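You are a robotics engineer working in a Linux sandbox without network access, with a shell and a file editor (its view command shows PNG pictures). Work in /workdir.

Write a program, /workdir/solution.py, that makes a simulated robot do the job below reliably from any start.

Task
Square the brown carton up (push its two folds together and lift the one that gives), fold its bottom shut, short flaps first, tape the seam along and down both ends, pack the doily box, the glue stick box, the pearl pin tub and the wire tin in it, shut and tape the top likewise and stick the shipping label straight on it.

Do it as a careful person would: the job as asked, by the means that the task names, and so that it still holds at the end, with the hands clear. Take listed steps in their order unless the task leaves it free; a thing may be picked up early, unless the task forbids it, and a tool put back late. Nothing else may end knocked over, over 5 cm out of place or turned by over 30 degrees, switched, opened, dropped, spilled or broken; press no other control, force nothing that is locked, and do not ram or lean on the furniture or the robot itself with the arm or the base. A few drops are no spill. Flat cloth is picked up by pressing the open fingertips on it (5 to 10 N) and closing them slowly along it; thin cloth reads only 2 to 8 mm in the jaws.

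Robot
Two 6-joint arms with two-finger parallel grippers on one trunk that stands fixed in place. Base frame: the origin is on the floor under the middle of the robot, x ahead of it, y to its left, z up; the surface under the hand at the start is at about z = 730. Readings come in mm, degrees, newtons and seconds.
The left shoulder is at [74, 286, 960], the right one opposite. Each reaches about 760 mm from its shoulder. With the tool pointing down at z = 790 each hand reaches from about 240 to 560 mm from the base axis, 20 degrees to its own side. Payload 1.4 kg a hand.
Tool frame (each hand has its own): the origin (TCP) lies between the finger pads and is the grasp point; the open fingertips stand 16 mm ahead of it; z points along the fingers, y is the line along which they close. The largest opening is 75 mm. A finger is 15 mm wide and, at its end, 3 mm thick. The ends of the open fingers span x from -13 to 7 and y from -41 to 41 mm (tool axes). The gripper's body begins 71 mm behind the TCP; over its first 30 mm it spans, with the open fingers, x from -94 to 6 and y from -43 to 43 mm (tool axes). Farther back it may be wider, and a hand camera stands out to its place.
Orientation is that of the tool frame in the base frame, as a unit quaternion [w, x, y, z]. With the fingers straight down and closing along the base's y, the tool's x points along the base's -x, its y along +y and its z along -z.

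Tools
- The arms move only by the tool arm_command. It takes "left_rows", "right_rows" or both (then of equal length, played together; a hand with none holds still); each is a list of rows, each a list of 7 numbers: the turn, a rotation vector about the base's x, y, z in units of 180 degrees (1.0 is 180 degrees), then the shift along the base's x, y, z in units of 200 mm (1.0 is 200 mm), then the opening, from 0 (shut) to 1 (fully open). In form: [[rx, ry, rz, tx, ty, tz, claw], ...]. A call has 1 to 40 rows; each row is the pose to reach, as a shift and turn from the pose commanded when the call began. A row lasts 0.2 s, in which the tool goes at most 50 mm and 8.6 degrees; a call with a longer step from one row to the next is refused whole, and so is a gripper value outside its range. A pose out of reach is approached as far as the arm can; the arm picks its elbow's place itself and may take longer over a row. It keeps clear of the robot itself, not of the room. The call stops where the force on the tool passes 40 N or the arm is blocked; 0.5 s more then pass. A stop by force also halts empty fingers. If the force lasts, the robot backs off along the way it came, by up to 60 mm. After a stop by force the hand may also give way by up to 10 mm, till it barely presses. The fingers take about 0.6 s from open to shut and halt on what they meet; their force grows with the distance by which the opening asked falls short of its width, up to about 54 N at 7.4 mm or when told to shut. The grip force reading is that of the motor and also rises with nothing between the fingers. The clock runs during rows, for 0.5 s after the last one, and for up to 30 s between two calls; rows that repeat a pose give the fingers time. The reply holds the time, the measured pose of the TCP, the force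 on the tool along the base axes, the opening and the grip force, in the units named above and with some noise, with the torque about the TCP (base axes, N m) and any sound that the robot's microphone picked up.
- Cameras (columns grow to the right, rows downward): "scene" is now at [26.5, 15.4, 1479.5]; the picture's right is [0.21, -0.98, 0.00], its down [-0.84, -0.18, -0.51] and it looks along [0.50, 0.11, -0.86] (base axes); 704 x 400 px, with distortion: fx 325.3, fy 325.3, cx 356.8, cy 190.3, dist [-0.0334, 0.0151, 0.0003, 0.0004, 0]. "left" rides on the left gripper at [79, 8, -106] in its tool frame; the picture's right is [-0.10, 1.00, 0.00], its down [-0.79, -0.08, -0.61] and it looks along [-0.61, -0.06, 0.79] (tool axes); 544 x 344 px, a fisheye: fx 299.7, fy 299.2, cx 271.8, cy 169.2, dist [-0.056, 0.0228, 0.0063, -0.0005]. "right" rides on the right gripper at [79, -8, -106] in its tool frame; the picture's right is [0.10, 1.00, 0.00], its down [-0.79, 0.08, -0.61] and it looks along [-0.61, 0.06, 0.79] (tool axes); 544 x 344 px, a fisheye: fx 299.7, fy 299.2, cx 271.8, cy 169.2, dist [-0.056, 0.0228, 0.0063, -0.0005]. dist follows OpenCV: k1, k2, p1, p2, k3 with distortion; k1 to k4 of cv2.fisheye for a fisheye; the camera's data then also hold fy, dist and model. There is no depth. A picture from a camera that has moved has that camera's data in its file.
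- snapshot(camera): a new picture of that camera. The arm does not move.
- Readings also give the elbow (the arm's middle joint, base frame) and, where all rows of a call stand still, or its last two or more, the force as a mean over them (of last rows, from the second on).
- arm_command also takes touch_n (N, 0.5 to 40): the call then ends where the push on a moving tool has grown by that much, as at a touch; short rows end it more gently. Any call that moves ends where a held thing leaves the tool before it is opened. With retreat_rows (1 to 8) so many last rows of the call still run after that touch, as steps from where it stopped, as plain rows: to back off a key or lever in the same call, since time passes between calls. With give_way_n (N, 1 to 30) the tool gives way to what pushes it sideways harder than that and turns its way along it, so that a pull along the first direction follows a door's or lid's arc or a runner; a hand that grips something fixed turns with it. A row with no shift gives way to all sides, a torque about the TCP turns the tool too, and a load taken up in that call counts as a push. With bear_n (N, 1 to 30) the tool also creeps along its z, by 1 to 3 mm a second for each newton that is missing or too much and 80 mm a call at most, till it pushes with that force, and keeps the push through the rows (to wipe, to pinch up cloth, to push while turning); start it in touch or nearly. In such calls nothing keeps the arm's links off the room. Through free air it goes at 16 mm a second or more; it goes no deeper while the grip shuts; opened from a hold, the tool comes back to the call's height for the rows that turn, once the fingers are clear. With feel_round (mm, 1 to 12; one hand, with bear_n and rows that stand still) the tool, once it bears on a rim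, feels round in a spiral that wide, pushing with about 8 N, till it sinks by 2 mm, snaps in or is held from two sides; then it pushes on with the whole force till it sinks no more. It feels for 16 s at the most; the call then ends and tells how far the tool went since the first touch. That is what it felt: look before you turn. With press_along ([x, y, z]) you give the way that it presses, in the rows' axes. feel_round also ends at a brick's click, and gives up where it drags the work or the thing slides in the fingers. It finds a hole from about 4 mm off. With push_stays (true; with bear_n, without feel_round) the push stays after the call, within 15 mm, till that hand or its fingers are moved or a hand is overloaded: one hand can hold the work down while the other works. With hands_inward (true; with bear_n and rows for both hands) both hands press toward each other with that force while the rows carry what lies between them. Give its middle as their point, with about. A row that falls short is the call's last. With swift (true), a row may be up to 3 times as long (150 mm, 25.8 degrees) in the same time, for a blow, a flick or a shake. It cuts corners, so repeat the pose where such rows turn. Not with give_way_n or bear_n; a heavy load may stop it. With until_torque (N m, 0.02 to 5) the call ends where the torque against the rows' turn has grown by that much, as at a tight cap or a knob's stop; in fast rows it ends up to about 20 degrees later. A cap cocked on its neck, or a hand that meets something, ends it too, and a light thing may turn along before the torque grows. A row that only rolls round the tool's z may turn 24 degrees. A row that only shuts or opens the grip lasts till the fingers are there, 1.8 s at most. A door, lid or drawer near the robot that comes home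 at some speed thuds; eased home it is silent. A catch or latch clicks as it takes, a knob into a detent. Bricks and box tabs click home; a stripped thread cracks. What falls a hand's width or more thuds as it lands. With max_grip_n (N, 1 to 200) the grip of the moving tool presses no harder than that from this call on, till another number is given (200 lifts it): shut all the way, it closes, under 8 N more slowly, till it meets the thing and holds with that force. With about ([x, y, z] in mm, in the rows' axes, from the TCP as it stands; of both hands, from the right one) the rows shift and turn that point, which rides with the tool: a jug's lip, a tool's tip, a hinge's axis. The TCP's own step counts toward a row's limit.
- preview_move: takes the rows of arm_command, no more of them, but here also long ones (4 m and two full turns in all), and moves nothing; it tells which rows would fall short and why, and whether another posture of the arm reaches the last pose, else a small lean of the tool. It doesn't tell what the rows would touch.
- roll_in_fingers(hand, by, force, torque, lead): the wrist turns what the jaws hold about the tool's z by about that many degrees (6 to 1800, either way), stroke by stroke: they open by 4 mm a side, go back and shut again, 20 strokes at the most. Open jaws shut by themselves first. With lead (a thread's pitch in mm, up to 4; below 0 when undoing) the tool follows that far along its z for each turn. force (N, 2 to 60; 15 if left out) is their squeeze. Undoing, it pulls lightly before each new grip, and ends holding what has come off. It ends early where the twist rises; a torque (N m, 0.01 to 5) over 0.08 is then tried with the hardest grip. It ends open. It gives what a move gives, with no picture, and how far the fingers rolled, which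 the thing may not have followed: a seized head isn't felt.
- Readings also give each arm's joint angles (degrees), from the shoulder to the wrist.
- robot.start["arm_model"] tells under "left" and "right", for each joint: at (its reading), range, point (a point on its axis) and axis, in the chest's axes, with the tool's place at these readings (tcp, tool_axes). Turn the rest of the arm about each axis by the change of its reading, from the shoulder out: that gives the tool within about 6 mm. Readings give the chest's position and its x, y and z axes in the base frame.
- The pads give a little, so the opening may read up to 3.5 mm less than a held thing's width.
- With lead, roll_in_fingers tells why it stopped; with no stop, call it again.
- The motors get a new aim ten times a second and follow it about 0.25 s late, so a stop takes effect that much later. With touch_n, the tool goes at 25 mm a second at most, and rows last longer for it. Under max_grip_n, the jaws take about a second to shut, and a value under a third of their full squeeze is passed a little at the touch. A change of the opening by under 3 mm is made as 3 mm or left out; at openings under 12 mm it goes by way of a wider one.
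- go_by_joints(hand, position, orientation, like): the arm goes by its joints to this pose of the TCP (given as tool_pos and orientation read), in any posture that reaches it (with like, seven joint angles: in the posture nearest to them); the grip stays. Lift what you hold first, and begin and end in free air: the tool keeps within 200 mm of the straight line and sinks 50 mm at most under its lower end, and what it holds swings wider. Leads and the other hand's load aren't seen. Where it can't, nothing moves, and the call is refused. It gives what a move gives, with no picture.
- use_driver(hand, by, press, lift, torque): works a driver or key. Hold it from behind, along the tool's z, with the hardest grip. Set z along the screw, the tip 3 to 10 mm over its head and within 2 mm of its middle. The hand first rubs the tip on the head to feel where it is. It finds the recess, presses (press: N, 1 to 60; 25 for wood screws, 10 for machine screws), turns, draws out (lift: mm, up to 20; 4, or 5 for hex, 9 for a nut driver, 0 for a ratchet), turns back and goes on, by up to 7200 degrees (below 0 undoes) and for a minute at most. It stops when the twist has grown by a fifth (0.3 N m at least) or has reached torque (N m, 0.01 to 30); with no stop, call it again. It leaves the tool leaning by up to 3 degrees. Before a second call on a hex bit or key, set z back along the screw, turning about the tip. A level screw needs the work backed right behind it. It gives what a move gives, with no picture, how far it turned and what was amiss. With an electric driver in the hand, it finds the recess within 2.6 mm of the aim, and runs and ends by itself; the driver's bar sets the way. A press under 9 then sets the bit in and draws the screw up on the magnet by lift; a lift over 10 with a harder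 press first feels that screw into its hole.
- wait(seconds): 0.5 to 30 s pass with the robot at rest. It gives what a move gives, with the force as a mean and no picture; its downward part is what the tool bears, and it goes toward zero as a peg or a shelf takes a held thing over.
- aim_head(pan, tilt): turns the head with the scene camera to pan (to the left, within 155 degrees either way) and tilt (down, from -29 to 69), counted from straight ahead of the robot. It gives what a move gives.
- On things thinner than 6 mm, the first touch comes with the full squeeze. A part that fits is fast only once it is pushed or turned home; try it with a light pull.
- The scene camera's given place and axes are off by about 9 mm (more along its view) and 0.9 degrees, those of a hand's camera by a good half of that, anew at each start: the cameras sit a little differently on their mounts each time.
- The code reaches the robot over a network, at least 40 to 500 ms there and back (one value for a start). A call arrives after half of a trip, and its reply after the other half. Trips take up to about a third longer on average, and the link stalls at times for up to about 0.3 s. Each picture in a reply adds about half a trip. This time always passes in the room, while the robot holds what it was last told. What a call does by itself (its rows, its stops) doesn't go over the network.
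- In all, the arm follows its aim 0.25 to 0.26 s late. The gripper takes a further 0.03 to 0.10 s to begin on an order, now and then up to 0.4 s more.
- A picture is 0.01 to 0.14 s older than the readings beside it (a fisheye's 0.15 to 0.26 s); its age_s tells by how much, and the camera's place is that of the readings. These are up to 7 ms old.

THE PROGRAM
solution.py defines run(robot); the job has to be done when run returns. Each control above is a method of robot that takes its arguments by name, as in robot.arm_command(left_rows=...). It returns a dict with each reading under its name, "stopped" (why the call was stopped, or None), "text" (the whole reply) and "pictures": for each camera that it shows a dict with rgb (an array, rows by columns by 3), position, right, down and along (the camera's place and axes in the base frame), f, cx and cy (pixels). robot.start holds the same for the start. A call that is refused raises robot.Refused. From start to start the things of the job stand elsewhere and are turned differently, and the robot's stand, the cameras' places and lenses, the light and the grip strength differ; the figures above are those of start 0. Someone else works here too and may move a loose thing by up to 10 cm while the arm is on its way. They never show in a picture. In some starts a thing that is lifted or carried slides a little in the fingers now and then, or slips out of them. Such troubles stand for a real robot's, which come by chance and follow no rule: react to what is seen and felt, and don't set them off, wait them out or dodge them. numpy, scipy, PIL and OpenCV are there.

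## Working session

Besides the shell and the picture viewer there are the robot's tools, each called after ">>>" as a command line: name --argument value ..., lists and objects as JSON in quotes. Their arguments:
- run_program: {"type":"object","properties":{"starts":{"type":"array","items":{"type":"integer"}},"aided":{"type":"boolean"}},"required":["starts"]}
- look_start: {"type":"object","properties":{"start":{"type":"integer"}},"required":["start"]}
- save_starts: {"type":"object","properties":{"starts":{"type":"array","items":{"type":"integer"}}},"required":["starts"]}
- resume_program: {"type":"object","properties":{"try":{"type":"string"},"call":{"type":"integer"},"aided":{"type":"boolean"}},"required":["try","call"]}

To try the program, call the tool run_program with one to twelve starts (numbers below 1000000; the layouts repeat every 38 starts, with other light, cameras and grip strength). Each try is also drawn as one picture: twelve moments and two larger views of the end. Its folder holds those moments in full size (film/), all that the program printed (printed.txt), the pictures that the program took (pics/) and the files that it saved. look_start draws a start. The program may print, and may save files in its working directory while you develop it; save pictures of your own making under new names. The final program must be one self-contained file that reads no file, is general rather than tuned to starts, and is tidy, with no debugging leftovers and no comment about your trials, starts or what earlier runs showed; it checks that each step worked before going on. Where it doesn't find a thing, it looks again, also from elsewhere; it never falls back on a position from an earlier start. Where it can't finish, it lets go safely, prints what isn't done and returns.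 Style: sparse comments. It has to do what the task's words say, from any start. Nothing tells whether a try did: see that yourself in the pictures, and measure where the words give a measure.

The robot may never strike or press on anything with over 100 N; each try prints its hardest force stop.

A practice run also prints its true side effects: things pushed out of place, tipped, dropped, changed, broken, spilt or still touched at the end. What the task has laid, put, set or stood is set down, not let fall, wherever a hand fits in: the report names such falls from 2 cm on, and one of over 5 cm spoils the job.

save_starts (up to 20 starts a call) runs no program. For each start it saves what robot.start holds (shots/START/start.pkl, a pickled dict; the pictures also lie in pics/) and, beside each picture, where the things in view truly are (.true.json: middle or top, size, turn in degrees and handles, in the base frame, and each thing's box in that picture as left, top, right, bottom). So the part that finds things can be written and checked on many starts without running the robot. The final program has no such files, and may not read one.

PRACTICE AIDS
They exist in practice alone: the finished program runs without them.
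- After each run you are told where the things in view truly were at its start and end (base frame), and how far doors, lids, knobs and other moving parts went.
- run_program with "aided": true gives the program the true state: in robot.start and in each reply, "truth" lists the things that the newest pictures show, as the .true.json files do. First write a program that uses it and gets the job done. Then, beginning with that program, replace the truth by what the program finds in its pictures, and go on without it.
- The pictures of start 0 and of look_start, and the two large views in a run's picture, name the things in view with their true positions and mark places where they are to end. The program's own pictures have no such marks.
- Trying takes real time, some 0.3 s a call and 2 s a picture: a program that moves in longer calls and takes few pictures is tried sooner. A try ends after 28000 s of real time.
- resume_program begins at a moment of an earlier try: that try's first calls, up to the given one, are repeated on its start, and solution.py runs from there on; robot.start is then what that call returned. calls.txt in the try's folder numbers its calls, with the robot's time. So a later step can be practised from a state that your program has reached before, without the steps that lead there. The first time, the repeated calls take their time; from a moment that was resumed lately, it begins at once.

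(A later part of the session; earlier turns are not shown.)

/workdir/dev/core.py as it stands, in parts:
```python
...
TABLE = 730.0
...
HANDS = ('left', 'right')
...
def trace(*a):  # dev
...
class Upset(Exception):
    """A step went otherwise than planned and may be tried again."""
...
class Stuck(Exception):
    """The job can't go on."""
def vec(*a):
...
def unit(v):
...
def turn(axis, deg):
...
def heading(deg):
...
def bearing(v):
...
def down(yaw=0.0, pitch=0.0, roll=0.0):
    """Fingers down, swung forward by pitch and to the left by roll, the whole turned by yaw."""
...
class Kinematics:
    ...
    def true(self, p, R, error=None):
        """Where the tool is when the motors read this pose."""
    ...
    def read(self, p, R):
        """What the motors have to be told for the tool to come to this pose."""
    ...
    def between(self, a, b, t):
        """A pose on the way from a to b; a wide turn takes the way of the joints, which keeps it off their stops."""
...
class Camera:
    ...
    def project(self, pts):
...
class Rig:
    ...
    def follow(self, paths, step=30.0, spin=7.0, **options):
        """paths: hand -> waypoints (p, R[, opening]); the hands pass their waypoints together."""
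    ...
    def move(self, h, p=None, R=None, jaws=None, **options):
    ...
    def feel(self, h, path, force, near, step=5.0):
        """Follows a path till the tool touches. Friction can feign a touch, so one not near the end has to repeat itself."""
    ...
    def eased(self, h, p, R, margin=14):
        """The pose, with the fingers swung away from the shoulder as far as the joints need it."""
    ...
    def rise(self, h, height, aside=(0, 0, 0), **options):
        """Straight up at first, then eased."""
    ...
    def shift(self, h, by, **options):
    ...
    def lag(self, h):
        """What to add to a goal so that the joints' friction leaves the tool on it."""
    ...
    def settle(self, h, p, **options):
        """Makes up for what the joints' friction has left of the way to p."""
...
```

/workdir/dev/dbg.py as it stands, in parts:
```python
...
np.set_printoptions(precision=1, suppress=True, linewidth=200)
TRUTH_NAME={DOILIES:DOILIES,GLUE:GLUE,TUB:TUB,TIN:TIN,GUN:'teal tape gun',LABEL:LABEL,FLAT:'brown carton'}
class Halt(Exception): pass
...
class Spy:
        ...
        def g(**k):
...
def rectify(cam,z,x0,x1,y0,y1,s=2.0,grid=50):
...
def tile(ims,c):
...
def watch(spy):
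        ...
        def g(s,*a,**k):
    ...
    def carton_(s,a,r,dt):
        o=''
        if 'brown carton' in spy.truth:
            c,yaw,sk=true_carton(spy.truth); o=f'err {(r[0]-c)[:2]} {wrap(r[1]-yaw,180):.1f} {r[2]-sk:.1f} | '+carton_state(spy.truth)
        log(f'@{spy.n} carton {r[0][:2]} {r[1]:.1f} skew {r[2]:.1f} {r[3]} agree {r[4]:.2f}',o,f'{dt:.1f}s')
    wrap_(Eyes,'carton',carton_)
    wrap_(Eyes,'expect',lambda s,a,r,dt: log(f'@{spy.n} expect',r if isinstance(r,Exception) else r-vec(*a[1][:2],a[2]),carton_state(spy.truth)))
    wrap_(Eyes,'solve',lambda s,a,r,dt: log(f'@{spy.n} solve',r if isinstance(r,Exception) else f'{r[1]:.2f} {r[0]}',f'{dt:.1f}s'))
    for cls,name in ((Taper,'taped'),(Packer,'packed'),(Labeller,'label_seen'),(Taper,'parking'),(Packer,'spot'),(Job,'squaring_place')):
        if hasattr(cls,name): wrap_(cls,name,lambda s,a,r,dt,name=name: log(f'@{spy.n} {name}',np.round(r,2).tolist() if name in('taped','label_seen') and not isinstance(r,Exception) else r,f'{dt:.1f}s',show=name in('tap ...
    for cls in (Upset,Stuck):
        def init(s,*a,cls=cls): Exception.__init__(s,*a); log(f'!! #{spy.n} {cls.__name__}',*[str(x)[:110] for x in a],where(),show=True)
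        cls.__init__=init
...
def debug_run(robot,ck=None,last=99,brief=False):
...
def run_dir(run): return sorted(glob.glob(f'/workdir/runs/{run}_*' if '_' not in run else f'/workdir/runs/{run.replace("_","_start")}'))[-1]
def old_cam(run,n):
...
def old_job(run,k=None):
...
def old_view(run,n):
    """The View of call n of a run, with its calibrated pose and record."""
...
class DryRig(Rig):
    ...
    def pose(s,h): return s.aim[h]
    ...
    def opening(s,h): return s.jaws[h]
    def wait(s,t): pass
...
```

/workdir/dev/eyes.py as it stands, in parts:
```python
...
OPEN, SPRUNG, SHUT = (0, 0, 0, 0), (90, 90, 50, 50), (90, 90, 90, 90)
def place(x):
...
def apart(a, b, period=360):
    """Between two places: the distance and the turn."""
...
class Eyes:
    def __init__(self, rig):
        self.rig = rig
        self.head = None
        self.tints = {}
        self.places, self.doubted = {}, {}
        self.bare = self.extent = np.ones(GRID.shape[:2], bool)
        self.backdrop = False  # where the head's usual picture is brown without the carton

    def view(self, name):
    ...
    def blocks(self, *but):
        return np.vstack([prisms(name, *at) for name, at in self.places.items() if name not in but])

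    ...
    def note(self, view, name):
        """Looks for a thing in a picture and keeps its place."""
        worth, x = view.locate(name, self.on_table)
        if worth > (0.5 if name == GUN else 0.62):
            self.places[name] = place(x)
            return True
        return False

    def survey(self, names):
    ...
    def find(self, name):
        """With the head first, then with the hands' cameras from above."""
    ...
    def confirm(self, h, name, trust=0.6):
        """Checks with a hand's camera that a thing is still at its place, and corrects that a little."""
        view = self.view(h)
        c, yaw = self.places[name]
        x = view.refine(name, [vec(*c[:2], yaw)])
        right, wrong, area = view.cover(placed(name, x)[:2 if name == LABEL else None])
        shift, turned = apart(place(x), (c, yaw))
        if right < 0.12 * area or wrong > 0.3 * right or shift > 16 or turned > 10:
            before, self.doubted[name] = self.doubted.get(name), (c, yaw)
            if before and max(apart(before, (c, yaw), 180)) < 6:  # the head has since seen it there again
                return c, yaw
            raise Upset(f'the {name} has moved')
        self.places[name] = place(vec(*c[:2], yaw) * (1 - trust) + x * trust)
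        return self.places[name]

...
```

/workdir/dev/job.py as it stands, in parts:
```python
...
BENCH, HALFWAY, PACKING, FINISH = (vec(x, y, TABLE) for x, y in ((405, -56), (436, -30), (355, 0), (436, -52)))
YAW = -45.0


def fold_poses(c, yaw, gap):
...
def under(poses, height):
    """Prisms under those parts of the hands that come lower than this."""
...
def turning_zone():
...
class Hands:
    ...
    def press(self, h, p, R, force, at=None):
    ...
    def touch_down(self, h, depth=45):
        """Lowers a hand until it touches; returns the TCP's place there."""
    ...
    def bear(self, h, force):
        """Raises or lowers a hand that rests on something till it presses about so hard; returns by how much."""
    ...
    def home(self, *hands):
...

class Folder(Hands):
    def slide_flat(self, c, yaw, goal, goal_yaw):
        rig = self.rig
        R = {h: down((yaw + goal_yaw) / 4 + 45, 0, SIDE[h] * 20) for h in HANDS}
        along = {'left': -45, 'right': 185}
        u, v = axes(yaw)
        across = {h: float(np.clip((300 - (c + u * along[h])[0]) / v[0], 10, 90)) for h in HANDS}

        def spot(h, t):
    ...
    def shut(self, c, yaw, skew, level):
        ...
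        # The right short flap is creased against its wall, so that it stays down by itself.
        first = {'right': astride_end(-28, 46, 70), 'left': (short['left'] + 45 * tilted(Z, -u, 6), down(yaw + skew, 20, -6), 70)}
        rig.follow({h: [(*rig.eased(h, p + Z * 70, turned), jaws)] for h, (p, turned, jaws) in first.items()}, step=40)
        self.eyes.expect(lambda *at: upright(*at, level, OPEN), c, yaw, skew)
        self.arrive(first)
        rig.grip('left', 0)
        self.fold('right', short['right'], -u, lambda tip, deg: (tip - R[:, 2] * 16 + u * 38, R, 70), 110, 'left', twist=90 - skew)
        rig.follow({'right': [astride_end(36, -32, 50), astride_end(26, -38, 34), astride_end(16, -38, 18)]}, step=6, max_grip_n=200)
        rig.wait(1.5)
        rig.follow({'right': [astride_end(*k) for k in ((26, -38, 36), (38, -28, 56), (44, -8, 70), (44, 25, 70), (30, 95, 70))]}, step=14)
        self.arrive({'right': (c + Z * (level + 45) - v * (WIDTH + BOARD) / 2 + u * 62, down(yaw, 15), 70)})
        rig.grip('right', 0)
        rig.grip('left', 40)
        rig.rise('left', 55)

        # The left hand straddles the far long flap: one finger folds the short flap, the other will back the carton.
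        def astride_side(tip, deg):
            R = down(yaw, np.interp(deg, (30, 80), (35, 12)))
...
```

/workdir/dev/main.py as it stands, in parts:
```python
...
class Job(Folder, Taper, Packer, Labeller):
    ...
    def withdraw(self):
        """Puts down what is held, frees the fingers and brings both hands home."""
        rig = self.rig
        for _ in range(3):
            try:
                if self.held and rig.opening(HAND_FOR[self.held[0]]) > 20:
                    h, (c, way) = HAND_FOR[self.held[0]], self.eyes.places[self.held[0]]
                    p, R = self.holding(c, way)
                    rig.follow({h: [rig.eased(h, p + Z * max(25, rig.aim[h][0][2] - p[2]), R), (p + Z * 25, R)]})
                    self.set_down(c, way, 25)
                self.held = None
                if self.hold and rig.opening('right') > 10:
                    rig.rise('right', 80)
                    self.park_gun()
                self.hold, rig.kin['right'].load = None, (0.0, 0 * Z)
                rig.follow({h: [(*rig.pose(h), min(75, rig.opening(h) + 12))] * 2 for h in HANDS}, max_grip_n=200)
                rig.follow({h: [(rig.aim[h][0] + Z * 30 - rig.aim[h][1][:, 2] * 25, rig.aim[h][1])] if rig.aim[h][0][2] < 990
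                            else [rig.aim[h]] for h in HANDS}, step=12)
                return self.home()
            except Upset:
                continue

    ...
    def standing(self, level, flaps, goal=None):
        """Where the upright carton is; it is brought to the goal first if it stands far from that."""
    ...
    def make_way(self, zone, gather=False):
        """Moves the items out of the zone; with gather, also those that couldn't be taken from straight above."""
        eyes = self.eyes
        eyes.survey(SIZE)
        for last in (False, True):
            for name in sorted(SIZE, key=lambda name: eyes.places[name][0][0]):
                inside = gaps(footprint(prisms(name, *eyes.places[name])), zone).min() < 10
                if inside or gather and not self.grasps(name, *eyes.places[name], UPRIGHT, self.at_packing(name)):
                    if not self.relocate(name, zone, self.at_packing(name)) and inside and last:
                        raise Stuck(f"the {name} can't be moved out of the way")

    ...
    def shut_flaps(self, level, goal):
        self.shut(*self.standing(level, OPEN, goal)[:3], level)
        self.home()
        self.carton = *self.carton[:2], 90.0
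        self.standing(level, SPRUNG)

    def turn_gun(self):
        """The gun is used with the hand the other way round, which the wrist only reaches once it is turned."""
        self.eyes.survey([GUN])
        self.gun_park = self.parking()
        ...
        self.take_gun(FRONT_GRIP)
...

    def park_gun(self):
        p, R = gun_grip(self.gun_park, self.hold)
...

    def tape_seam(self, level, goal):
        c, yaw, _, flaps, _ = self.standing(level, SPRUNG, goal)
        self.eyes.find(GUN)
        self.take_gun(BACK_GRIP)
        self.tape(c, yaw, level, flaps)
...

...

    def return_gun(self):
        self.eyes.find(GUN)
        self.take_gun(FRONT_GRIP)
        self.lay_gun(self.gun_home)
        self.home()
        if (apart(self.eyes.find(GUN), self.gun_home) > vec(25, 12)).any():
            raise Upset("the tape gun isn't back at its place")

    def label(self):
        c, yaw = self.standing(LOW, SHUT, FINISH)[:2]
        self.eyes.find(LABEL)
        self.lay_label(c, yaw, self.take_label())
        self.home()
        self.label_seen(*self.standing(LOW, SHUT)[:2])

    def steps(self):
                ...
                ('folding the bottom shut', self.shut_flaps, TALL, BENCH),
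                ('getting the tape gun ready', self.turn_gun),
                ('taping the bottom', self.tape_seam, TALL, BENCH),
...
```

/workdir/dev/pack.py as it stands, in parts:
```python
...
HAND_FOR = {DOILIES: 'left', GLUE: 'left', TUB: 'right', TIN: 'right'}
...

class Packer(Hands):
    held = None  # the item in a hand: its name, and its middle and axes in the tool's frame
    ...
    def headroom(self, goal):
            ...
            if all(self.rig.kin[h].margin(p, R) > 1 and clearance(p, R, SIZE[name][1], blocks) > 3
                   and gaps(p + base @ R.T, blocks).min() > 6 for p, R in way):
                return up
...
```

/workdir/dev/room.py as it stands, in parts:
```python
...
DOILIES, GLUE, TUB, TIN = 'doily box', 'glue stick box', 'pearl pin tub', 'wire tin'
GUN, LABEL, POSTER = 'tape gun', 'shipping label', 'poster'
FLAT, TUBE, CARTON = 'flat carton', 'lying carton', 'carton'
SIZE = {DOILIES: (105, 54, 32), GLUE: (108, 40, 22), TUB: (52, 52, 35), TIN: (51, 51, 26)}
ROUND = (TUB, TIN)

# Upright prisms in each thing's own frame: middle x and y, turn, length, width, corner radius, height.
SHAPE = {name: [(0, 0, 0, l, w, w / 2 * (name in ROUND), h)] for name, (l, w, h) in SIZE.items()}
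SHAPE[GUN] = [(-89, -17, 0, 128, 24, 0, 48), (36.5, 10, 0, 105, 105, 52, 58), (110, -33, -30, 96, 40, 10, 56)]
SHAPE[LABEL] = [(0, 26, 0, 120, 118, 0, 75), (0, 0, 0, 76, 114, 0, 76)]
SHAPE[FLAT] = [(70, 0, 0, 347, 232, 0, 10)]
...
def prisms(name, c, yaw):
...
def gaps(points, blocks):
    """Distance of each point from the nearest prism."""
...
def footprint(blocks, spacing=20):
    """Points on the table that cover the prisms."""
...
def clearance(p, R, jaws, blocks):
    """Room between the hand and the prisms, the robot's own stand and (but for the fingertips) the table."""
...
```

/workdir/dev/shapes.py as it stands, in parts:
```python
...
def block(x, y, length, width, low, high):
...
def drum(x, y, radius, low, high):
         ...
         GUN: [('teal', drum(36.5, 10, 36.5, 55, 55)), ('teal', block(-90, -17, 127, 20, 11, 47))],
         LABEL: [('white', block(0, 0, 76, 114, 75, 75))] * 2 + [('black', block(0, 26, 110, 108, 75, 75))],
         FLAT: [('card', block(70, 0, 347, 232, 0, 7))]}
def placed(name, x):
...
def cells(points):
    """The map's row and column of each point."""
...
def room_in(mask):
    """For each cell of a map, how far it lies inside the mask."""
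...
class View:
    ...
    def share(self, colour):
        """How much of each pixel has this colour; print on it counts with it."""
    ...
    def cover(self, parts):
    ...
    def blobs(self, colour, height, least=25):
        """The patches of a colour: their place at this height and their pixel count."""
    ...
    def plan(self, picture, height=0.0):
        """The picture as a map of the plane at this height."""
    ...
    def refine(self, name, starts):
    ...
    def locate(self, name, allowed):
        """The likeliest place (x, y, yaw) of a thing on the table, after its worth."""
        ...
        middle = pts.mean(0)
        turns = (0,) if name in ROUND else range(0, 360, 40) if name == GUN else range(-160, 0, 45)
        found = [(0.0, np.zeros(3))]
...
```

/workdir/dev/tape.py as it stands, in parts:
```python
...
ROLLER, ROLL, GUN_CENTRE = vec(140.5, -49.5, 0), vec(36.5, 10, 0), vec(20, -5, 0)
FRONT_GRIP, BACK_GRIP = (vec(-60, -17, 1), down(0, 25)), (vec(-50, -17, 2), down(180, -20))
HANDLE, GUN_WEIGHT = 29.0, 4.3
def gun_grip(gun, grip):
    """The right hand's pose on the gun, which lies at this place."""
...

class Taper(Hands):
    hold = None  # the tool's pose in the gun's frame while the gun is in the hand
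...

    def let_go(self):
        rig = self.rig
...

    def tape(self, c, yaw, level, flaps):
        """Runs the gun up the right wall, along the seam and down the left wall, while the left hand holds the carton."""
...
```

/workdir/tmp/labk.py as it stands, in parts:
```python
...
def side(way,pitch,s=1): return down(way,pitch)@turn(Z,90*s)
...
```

View /workdir/tmp/a.png

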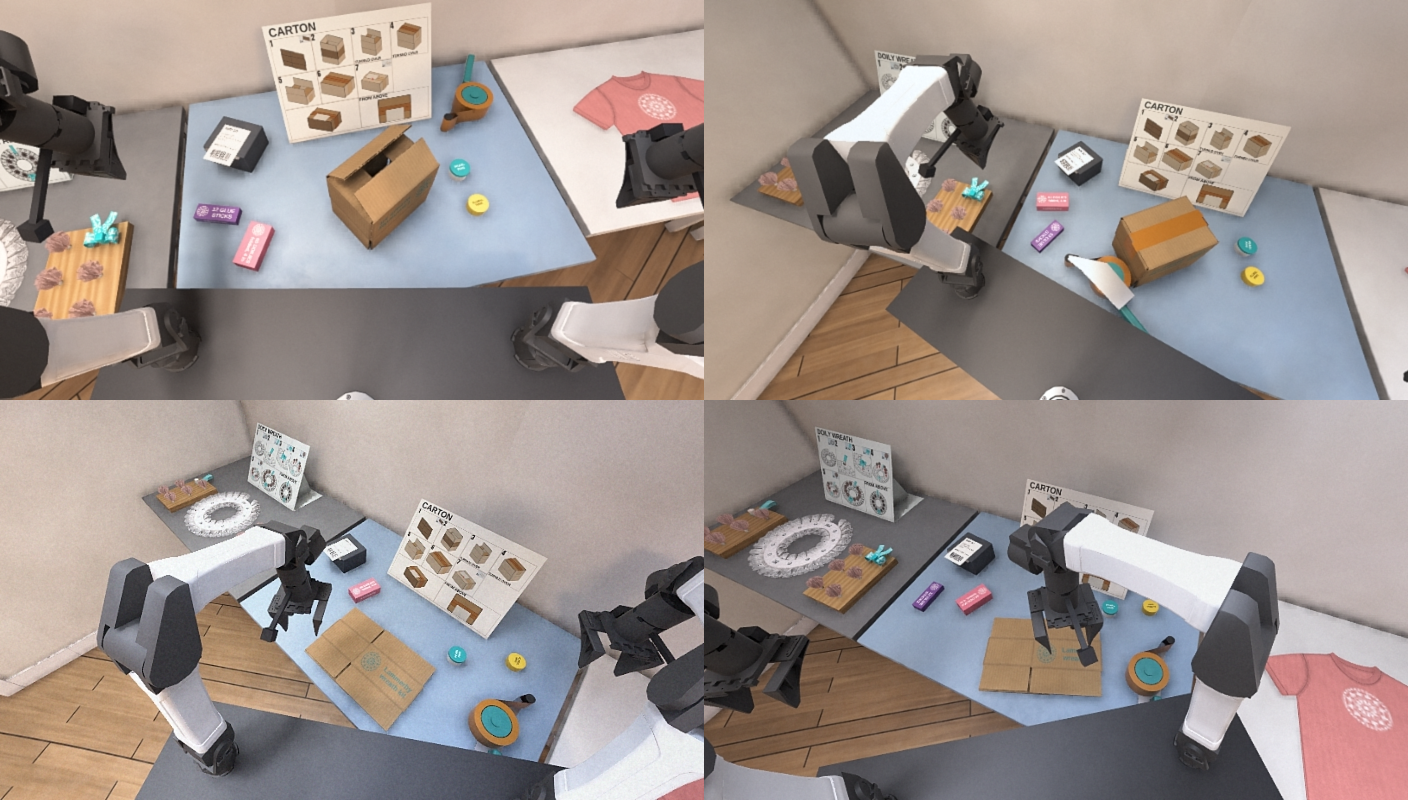

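```bash
cd /workdir/dev; python3 - <<'EOF'
from dbg import *
V=pickle.load(open(run_dir('097_5')+'/views.pkl','rb'))
for n,v in V.items():
    if n>238 and 'teal tape gun' in v['truth']: print(n,v['name'],v['truth']['teal tape gun'])
for s in (3,14):
    d=json.load(open(f'../shots/{s}/pics/000_scene.true.json')); d=d['things'] if isinstance(d,dict) and 'things' in d else d
    for t in (d if isinstance(d,list) else list(d.values())[0]):
        if not t['name'].startswith('brown carton ') and 'ruffle' not in t['name']: print(s,t['name'],t.get('centre'),t.get('yaw'),t if 'gun' in t['name'] else '')
ns=[n for n,v in V.items() if n>238 and v['name']=='scene']
print(ns)
ims=[rectify(old_cam('097_5',n)[0],730+58,100,420,-170,170,2.2,20) for n in ns[:1]]+[rectify(old_cam('097_5',254)[0],730+58,100,420,-170,170,2.2,0)]
cv2.imwrite('/workdir/tmp/a.png',tile(ims,2))
EOF
```

```text
244 scene {'name': 'teal tape gun', 'centre': [243.0, -12.0, 757.0], 'size': [307.0, 125.0, 58.0], 'yaw': 66.0, 'tilt': 176, 'foot_top_z': [717.0, 798.0], 'handles': [[190.0, -90.0, 751.0]]}
3 doily box [642.0, 86.0, 746.0] -51.0 
3 glue stick box [723.0, 376.0, 741.0] -149.0 
3 pearl pin tub [433.0, -229.0, 747.0] -12.0 
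3 wire tin [445.0, -408.0, 743.0] 155.0 
3 shipping label [781.0, 204.0, 805.0] -135.0 
3 teal tape gun [215.0, -301.0, 759.0] -24.0 {'name': 'teal tape gun', 'centre': [215.0, -301.0, 759.0], 'size': [307.0, 125.0, 58.0], 'yaw': -24.0, 'tilt': 0, 'foot_top_z': [730.0, 788.0], 'handles': [[123.0, -279.0, 759.0]], 'box': [467, 294, 536, 356]}
14 brown carton [391.0, 30.0, 732.0] -103.0 
14 doily box [601.0, 160.0, 746.0] 122.0 
14 glue stick box [646.0, 314.0, 741.0] 145.0 
14 pearl pin tub [481.0, -271.0, 747.0] -106.0 
14 wire tin [466.0, -406.0, 743.0] 82.0 
14 shipping label [776.0, 184.0, 805.0] -132.0 
14 teal tape gun [216.0, -301.0, 759.0] -22.0 {'name': 'teal tape gun', 'centre': [216.0, -301.0, 759.0], 'size': [307.0, 125.0, 58.0], 'yaw': -22.0, 'tilt': 0, 'foot_top_z': [730.0, 788.0], 'handles': [[123.0, -281.0, 759.0]], 'box': [421, 236, 471, 304]}
[242, 244, 251, 252, 254, 256]
```

View /workdir/tmp/a.png

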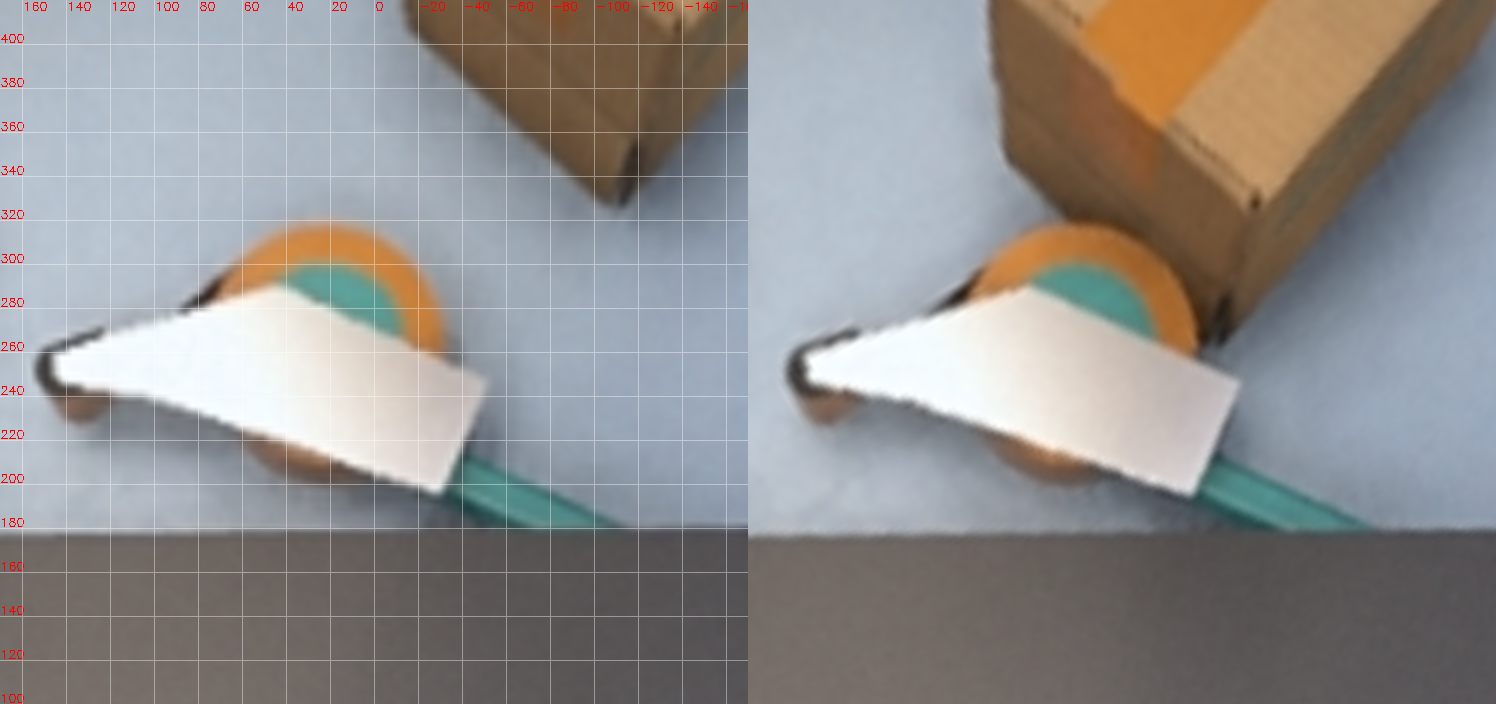

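```bash
cd /workdir/dev; python3 - <<'EOF'
def sub(f,a,b,n=1):
    s=open(f).read(); assert s.count(a)>=1,(f,a); assert n!=1 or s.count(a)==1,(f,a,s.count(a)); open(f,'w').write(s.replace(a,b))
sub('room.py',"GUN, LABEL, POSTER = 'tape gun', 'shipping label', 'poster'","GUN, UPTURNED_GUN, LABEL, POSTER = 'tape gun', 'upturned tape gun', 'shipping label', 'poster'")
sub('room.py',"SHAPE[LABEL] =","SHAPE[UPTURNED_GUN] = np.array(SHAPE[GUN]) * (1, -1, -1, 1, 1, 1, 1)\nSHAPE[LABEL] =")
sub('room.py',"ROUND = (TUB, TIN)\n","ROUND = (TUB, TIN)\nFALLEN = {GUN: (UPTURNED_GUN,)}  # the other ways in which a thing may lie\n")
sub('shapes.py',"         LABEL: [(","         UPTURNED_GUN: [('teal', np.minimum(drum(36.5, -10, 36.5, 55, 55), (99, -21, 99))), ('teal', block(-95, 17, 117, 20, 7, 43))],\n         LABEL: [(")
sub('shapes.py',"range(0, 360, 40) if name == GUN else","range(0, 360, 40) if name in (GUN, UPTURNED_GUN) else")
sub('eyes.py',"self.places, self.doubted = {}, {}","self.places, self.lies, self.doubted = {}, {}, {}")
sub('eyes.py',"return np.vstack([prisms(name, *at) for name, at in self.places.items() if name not in but])","return np.vstack([prisms(self.lies.get(name, name), *at) for name, at in self.places.items() if name not in but])")
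sub('eyes.py','''        """Looks for a thing in a picture and keeps its place."""
        worth, x = view.locate(name, self.on_table)
        if worth > (0.5 if name == GUN else 0.62):
            self.places[name] = place(x)
            return True
        return False
''','''        """Looks for a thing in a picture and keeps its place and the way it lies."""
        worth, x, lie = *view.locate(name, self.on_table), name
        for other in FALLEN.get(name, ()) if worth < 0.8 else ():
            better, at = view.locate(other, self.on_table)
            if better > worth + 0.08:
                worth, x, lie = better, at, other
        if worth > (0.5 if name == GUN else 0.62):
            self.places[name], self.lies[name] = place(x), lie
            return True
        return False
''')
sub('eyes.py','''        x = view.refine(name, [vec(*c[:2], yaw)])
        right, wrong, area = view.cover(placed(name, x)[:2 if name == LABEL else None])''','''        x = view.refine(self.lies[name], [vec(*c[:2], yaw)])
        right, wrong, area = view.cover(placed(self.lies[name], x)[:2 if name == LABEL else None])''')
# drag
sub('job.py','''class Folder(Hands):''','''class Dragger(Hands):
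    def fits(self, h, poses, jaws, blocks):
        """How well a hand can take these poses among these prisms; not at all if below 0."""
        margin = min(self.rig.kin[h].margin(*pose) for pose in poses) - 4
        if margin < 0:
            return margin
        room = min(clearance(*pose, jaws, blocks) for pose in poses) - 3
        return room if room < 0 else min(margin, 14) + 2 * min(room, 12)

    def drag_plan(self, name, top, good, blocks):
        """The shortest way to draw a thing, with fingertips on this point of it, to a place for which good(c, yaw) holds."""
        eyes = self.eyes
        c, yaw = eyes.places[name]
        body = footprint(prisms(eyes.lies[name], c, yaw), 30)
        tight = min(gaps(body, blocks).min(), 10) - 3
        inside = room_in(eyes.extent)

        def fit(h, R, way):
            return self.fits(h, [(top + by - R[:, 2] * 16, R) for by in way], DRAG_JAWS, blocks)

        postures = [(abs(pitch) + 2 * abs(roll) + abs(way) / 4 + np.linalg.norm(top - self.rig.kin[h].base) / 10, h,
                     down(bearing(top - self.rig.kin[h].base) + way, pitch, roll))
                    for h, way, pitch, roll in product(HANDS, range(-90, 91, 30), (-20, 0, 20, 35, 50, 60), (-25, 0, 25))]
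        postures = [(h, R) for _, h, R in sorted(postures, key=lambda k: k[0]) if fit(h, R, (0 * Z, Z * 30)) >= 0]
        for far, way in product(range(60, 341, 40), range(0, 360, 20)):
            path = np.outer(np.linspace(0, far, far // 30 + 1), heading(way))
            if (inside[cells(top + path[-1])] > 45 and gaps(body + path[:, None], blocks).min() > tight
                    and good(c + path[-1], yaw) and good(c + path[-1] * (1 - 25 / far), yaw)):
                for h, R in postures:
                    if fit(h, R, path[::-1]) >= 0:
                        return h, R, top, path[-1]
        return None

    def drag(self, name, h, R, top, by):
        rig = self.rig
        p = top - R[:, 2] * 16
        rig.follow({h: [(*rig.eased(h, p + Z * 200, R), 75), rig.eased(h, p + Z * 80, R, 4)]}, step=40, spin=8)
        c = self.eyes.places[name][0]
        p = p + self.eyes.confirm(h, name, 0.4)[0] - c
        rig.move(h, p + Z * 28, R, DRAG_JAWS)
        rig.shift(h, rig.lag(h) * [1, 1, 0])
        p = self.touch_down(h)
        rig.move(h, *self.press(h, p, R, -Z * 10))
        p[2] += self.bear(h, 10)
        pull = unit(by) * 5
        rig.follow({h: [self.press(h, p + by * t, R, pull * share - Z * 10) for t, share in ((0, 1), (0.5, 1), (1, 1), (1, 0))]}, step=10)
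        rig.move(h, rig.pose(h)[0] + Z * 10, R)
        rig.rise(h, 90)
        self.home(h)


class Folder(Hands):''')
sub('job.py',"YAW = -45.0\n","YAW = -45.0\nDRAG_JAWS = 24\n")
s=open('tape.py').read()
a=s.index('class Taper(Hands):'); b=s.index('    def let_go(self):')
s=s[:a]+'''def flipped(grip):
    """The grip on the gun once it has swung over between the fingers."""
    return grip[0] * [1, -1, 1], down(180, -25) if grip[1][0, 0] < 0 else down(0, 40)


class Taper(Dragger):
    hold = None  # the tool's pose in the gun's frame while the gun is in the hand

    def gun_fits(self, gun, grip, blocks, lie=GUN, heights=(0, 70)):
        p, R = gun_grip(gun, grip)
        return self.fits('right', [(p + Z * up, R) for up in heights], 55, np.vstack([blocks, prisms(lie, *gun)[1:]]))

    def gun_grips(self, gun, lie, blocks):
        """The grips by which the gun can be lifted from this place, the best first."""
        if footprint(prisms(lie, *gun))[:, 0].min() < 168:
            return []
        along, across = ((-60, -80, -100), -17) if lie == GUN else ((-105, -125), 17)
        grips = [(self.gun_fits(gun, (vec(x, across, 1), down(way, pitch)), blocks, lie), abs(x) / 2 + abs(pitch - usual) / 3,
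                  vec(x, across, 1), down(way, pitch))
                 for x, (way, usual), pitch in product(along, ((0, 25), (180, -20)), (-20, -5, 10, 25, 40, 55))]
        return [g[2:] for g in sorted(grips, key=lambda g: g[1] - g[0]) if g[0] >= 0]

    def parking(self, near, grips):
        """A place near this one where the gun can be laid down with one of these grips and taken for taping; and that grip."""
        eyes = self.eyes
        fixed = eyes.blocks(GUN, CARTON, FLAT, *SIZE)
        avoid = np.vstack([turning_zone(), fixed])
        items = [footprint(prisms(name, *eyes.places[name])) for name in SIZE if name in eyes.places]
        inside = room_in(eyes.extent)
        spots = []
        for way, x, y in product((64, 72, 56), range(300, 661, 20), range(-600, -219, 20)):
            roll = vec(x, y, TABLE)
            park = roll - turn(Z, way) @ ROLL, way
            body = prisms(GUN, *park)
            if inside[cells(roll)] > 48 and gaps(footprint(body), avoid).min() > 14:
                spots.append((np.linalg.norm(roll - near[0] - turn(Z, near[1]) @ ROLL) + abs(way - 64) * 2
                              + 70 * sum(gaps(p, body).min() < 18 for p in items), park))
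        parks = [park for _, park in sorted(spots, key=lambda s: s[0])
                 if min(self.rig.kin['right'].margin(p + Z * up, R) for p, R in [gun_grip(park, BACK_GRIP)] for up in (0, 80, 150)) > 7]
        for grip, park in product(grips, parks):
            if self.gun_fits(park, grip if grip[0][1] < 0 else flipped(grip), fixed, heights=(0, 80, 150)) > 3:
                return park, grip
        raise Stuck('there is no room to turn the tape gun round')

    def take_gun(self, grip):
        rig, eyes = self.rig, self.eyes
        p, R = gun_grip(eyes.places[GUN], grip)
        high = 150 if gaps(np.linspace(rig.aim['right'][0], p + Z * 150, 9), eyes.blocks(GUN)).min() > 90 else 240
        rig.follow({'right': [(*rig.eased('right', p + Z * high, R, 6), 70), (p + Z * 55, R)]}, step=45, spin=8)
        c, yaw = gun = eyes.confirm('right', GUN)
        p, R = gun_grip(gun, grip)
        if not rig.feel('right', [(p + rig.lag('right') * [1, 1, 0], R, 55)], 15, 8):
            rig.settle('right', p, step=4, touch_n=15)
        if rig.pose('right')[0][2] > p[2] + 8:
            raise Upset("the hand met something over the gun's handle")
        rig.grip('right', 0)
        if not 12 < rig.opening('right') < 30:
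            raise Upset("the gun's handle isn't in the fingers")
        p, R = rig.pose('right')
        T = turn(Z, bearing(R[:, 1]) - bearing(grip[1][:, 1]))
        at = T.T @ (p - c - Z * HANDLE)
        self.hold_gun((vec(at[0], grip[0][1], at[2]), T.T @ R))
        rig.move('right', p + Z * 70, R, step=15, carrying=True)

    def hold_gun(self, grip):
        self.hold = grip
        self.rig.kin['right'].load = (GUN_WEIGHT, grip[1].T @ (GUN_CENTRE - grip[0])) if grip else (0.0, 0 * Z)

    def carry_gun(self, gun):
        """Brings the gun over a place, high enough for what stands on the way."""
        rig = self.rig
        start, goal = rig.aim['right'], gun_grip(gun, self.hold)
        body = (footprint(prisms(GUN, Z * TABLE, 0), 40) - Z * (TABLE + HANDLE) - self.hold[0]) @ self.hold[1]
        for up in (70, 130, 190, 250):
            ends = [(p * [1, 1, 0] + Z * (goal[0][2] + up), R) for p, R in (start, goal)]
            way = [rig.kin['right'].between(*ends, t) for t in np.linspace(0, 1, 12)]
            if min(gaps(p + body @ R.T, self.eyes.blocks(GUN)).min() for p, R in way) > 12:
                break
        rig.follow({'right': [rig.eased('right', *end, 3) for end in ends]}, carrying=True)

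    def flip_gun(self, gun):
        """Lets the upturned gun swing down between the loosened fingers, and brings it up on their other side."""
        rig = self.rig
        across = heading(gun[1] + 90)
        p, R = gun_grip(gun, after := flipped(self.hold))
        p = p + Z * 300
        rig.rise('right', 180, carrying=True)
        rig.move('right', p, turn(Z, gun[1] + 180) @ self.hold[1], carrying=True)
        rig.move('right', p, turn(Z, gun[1] + 180) @ turn(Y, 40) @ self.hold[1], carrying=True)
        for force in (36, 24, 15, 9):
            rig.grip('right', 0, force)
            rig.wait(0.8)
            trace('loose', force, rig.opening('right'), rig.state['right_moment'])
        rig.move('right', p, turn(across, 98) @ R, spin=4)
        rig.wait(1)
        rig.grip('right', 0)
        if rig.opening('right') < 12:
            raise Upset('the gun has slipped out')
        self.hold_gun(after)
        rig.move('right', p, R, spin=5, carrying=True)

    def lay_gun(self, gun):
        rig = self.rig
        p, R = gun_grip(gun, self.hold)
        rig.follow({'right': [(p + Z * 70, R), (p + Z * 46, R), (p + Z * 22, R)]}, step=22, carrying=True)
        rig.feel('right', [(p + rig.lag('right') * [1, 1, 0], R)], 15, 8)
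        self.hold_gun(None)
        self.eyes.places[GUN], self.eyes.lies[GUN] = gun, GUN
        rig.move('right', *rig.pose('right'))
        rig.grip('right', 55)
        rig.rise('right', 90, step=20)

'''+s[s.index('    def tape(self'):]
s=s.replace("FRONT_GRIP, BACK_GRIP = (vec(-60, -17, 1), down(0, 25)), (vec(-50, -17, 2), down(180, -20))","BACK_GRIP = vec(-50, -17, 2), down(180, -20)")
open('tape.py','w').write(s)
sub('pack.py','class Packer(Hands):','class Packer(Dragger):')
s=open('main.py').read()
a=s.index('    def turn_gun(self):'); b=s.index('    def park_gun(self):')
s=s[:a]+'''    def park(self):
        """Gets the gun to lie, out of the carton's way, so that it can be taken with the grip for taping."""
        eyes = self.eyes
        for _ in range(6):
            gun, lie = eyes.find(GUN), eyes.lies[GUN]
            if lie == GUN and self.gun_park and (apart(gun, self.gun_park) < vec(18, 6)).all():
                return
            fixed = eyes.blocks(GUN, *SIZE)
            if grips := self.gun_grips(gun, lie, fixed):
                self.gun_park, grip = self.parking(self.gun_park or gun, grips)
                hands = under([gun_grip(gun, grip), gun_grip(self.gun_park, BACK_GRIP)], 35)
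                self.make_way(np.vstack([prisms(GUN, *self.gun_park), hands, turning_zone()]), gather=True)
                self.take_gun(grip)
                (self.carry_gun if lie == GUN else self.flip_gun)(self.gun_park)
                self.lay_gun(self.gun_park)
                self.home()
            elif plan := self.drag_plan(GUN, vec(*prisms(lie, *gun)[1, :2], TABLE + 57), lambda *at: self.gun_grips(at, lie, fixed), fixed):
                way = [prisms(lie, gun[0] + plan[-1] * t, gun[1]) for t in np.linspace(0.2, 1, 5)]
                self.make_way(np.vstack([*way, turning_zone()]))
                self.drag(GUN, *plan)
            else:
                break
        raise Stuck("the tape gun can't be got at")

'''+s[b:]
s=s.replace("('getting the tape gun ready', self.turn_gun)","('getting the tape gun ready', self.park)")
s=s.replace('''        c, yaw, _, flaps, _ = self.standing(level, SPRUNG, goal)
        self.eyes.find(GUN)
''','''        self.standing(level, SPRUNG)
        self.park()
        c, yaw, _, flaps, _ = self.standing(level, SPRUNG, goal)
''')
s=s.replace('''        eyes.survey(SIZE)
        for last in (False, True):
            for name in sorted(SIZE, key=lambda name: eyes.places[name][0][0]):''','''        items = [name for name in SIZE if name in eyes.places]
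        eyes.survey(items)
        for last in (False, True):
            for name in sorted(items, key=lambda name: eyes.places[name][0][0]):''')
a=s.index('    def return_gun(self):'); b=s.index('    def label(self):')
s=s[:a]+'''    def return_gun(self):
        eyes = self.eyes
        self.park()
        blocks = eyes.blocks(GUN)
        for grip in self.gun_grips(eyes.places[GUN], GUN, blocks):
            if self.gun_fits(self.gun_home, grip, blocks) >= 0:
                self.take_gun(grip)
                self.carry_gun(self.gun_home)
                self.lay_gun(self.gun_home)
                self.home()
                if (apart(eyes.find(GUN), self.gun_home) > vec(25, 12)).any():
                    raise Upset("the tape gun isn't back at its place")
                return

'''+s[b:]
s=s.replace('''                if self.held and rig.opening(HAND_FOR[self.held[0]]) > 20:''','''                rig.wait(1.5)
                if self.held and rig.opening(HAND_FOR[self.held[0]]) > SIZE[self.held[0]][1] - 8:''')
s=s.replace("self.hold, rig.kin['right'].load = None, (0.0, 0 * Z)","self.hold_gun(None)")
open('main.py','w').write(s)
sub('pack.py',"                   and gaps(p + base @ R.T, blocks).min() > 6 for p, R in way):","                   and gaps(p + base @ R.T, blocks).min() > 6 for p, R in way[1:]):")
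EOF
cat > ../solution.py <<'EOF'
import sys; sys.path.insert(0,'/workdir/dev')
from dbg import *
def run(robot): debug_run(robot,brief=True,last=4)
EOF
sed -i "s/TRUTH_NAME={/TRUTH_NAME={UPTURNED_GUN:'teal tape gun',/; s/(Taper,'parking'),/(Taper,'parking'),(Dragger,'drag_plan'),/" dbg.py
python3 - <<'EOF'
from dbg import *
for run,n in (('097_5',242),('097_5',244),('097_5',254),('101_12',222),('101_12',212)):
    v,rec=old_view(run,n); e=old_job(run).eyes
    print(run,n,[(nm,*v.locate(nm,e.on_table)) for nm in (GUN,UPTURNED_GUN)])
EOF
```

```text
097_5 242 [('tape gun', np.float64(0.3577877413319783), array([ 578.8, -269.3,  179. ])), ('upturned tape gun', np.float64(0.33449562819612594), array([156.3, -92.5,  79.4]))]
097_5 244 [('tape gun', np.float64(0.3468945942127437), array([ 577.5, -262.5, -165.6])), ('upturned tape gun', np.float64(0.44819864009672816), array([243.1, -12.5,  64. ]))]
097_5 254 [('tape gun', np.float64(0.32487121536650315), array([ 534.4, -246. ,  -94.7])), ('upturned tape gun', np.float64(0.492689163865043), array([241.6, -15.1,  63.5]))]
101_12 222 [('tape gun', np.float64(0.7599396790688454), array([ 762. , -341. ,  162.8])), ('upturned tape gun', np.float64(0.14808211155108), array([ 468.1, -213.5,  -41.6]))]
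101_12 212 [('tape gun', np.float64(0.7603968745852103), array([ 761.7, -340.8,  162.5])), ('upturned tape gun', np.float64(0.14235655412453502), array([ 471.6, -212.5,  -45. ]))]
```

```bash
cd /workdir/dev; python3 - <<'EOF'
from dbg import *
ims=[]
for run,n in (('097_5',242),('097_5',254)):
    v,rec=old_view(run,n); x=vec(243,-12,66)
    print([v.inside(*p) for p in placed(UPTURNED_GUN,x)], [(np.round(a),k) for a,k in v.blobs('teal',55)])
    px=v.cam.project(vec(243,-12,780)).astype(int); S=6
    for im in (v.cam.rgb[...,::-1], np.repeat((v.share('teal')*255).astype(np.uint8)[...,None],3,2)):
        im=cv2.resize(np.ascontiguousarray(im[px[1]-50:px[1]+55,px[0]-60:px[0]+56]),None,fx=S,fy=S,interpolation=cv2.INTER_NEAREST)
        for col,pts in placed(UPTURNED_GUN,x):
            h=cv2.convexHull(((v.cam.project(pts)-px+(60.5,50.5))*S).astype(np.int32)); cv2.polylines(im,[h],True,(0,0,255),1)
        ims.append(im)
cv2.imwrite('/workdir/tmp/a.png',cv2.resize(tile(ims,2),None,fx=0.7,fy=0.7))
EOF
```

```text
[array([ 85. ,  30.3, 151.7]), array([191.3, 129.6, 464.1])] [(array([ 1035., -1486.,   785.]), np.int32(293)), (array([ 537., -293.,  785.]), np.int32(140)), (array([430., 932., 785.]), np.int32(52)), (array([307., 522., 785.]), np.int32(483)), (array([286.,  12., 785.]), np.int32(94)), (array([194., -64., 785.]), np.int32(191))]
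[array([ 99.4,  37.6, 173.2]), array([251. , 177.2, 621.6])] [(array([308., 522., 785.]), np.int32(303)), (array([ 539., -294.,  785.]), np.int32(234)), (array([287.,  11., 785.]), np.int32(110)), (array([192., -67., 785.]), np.int32(256))]
```

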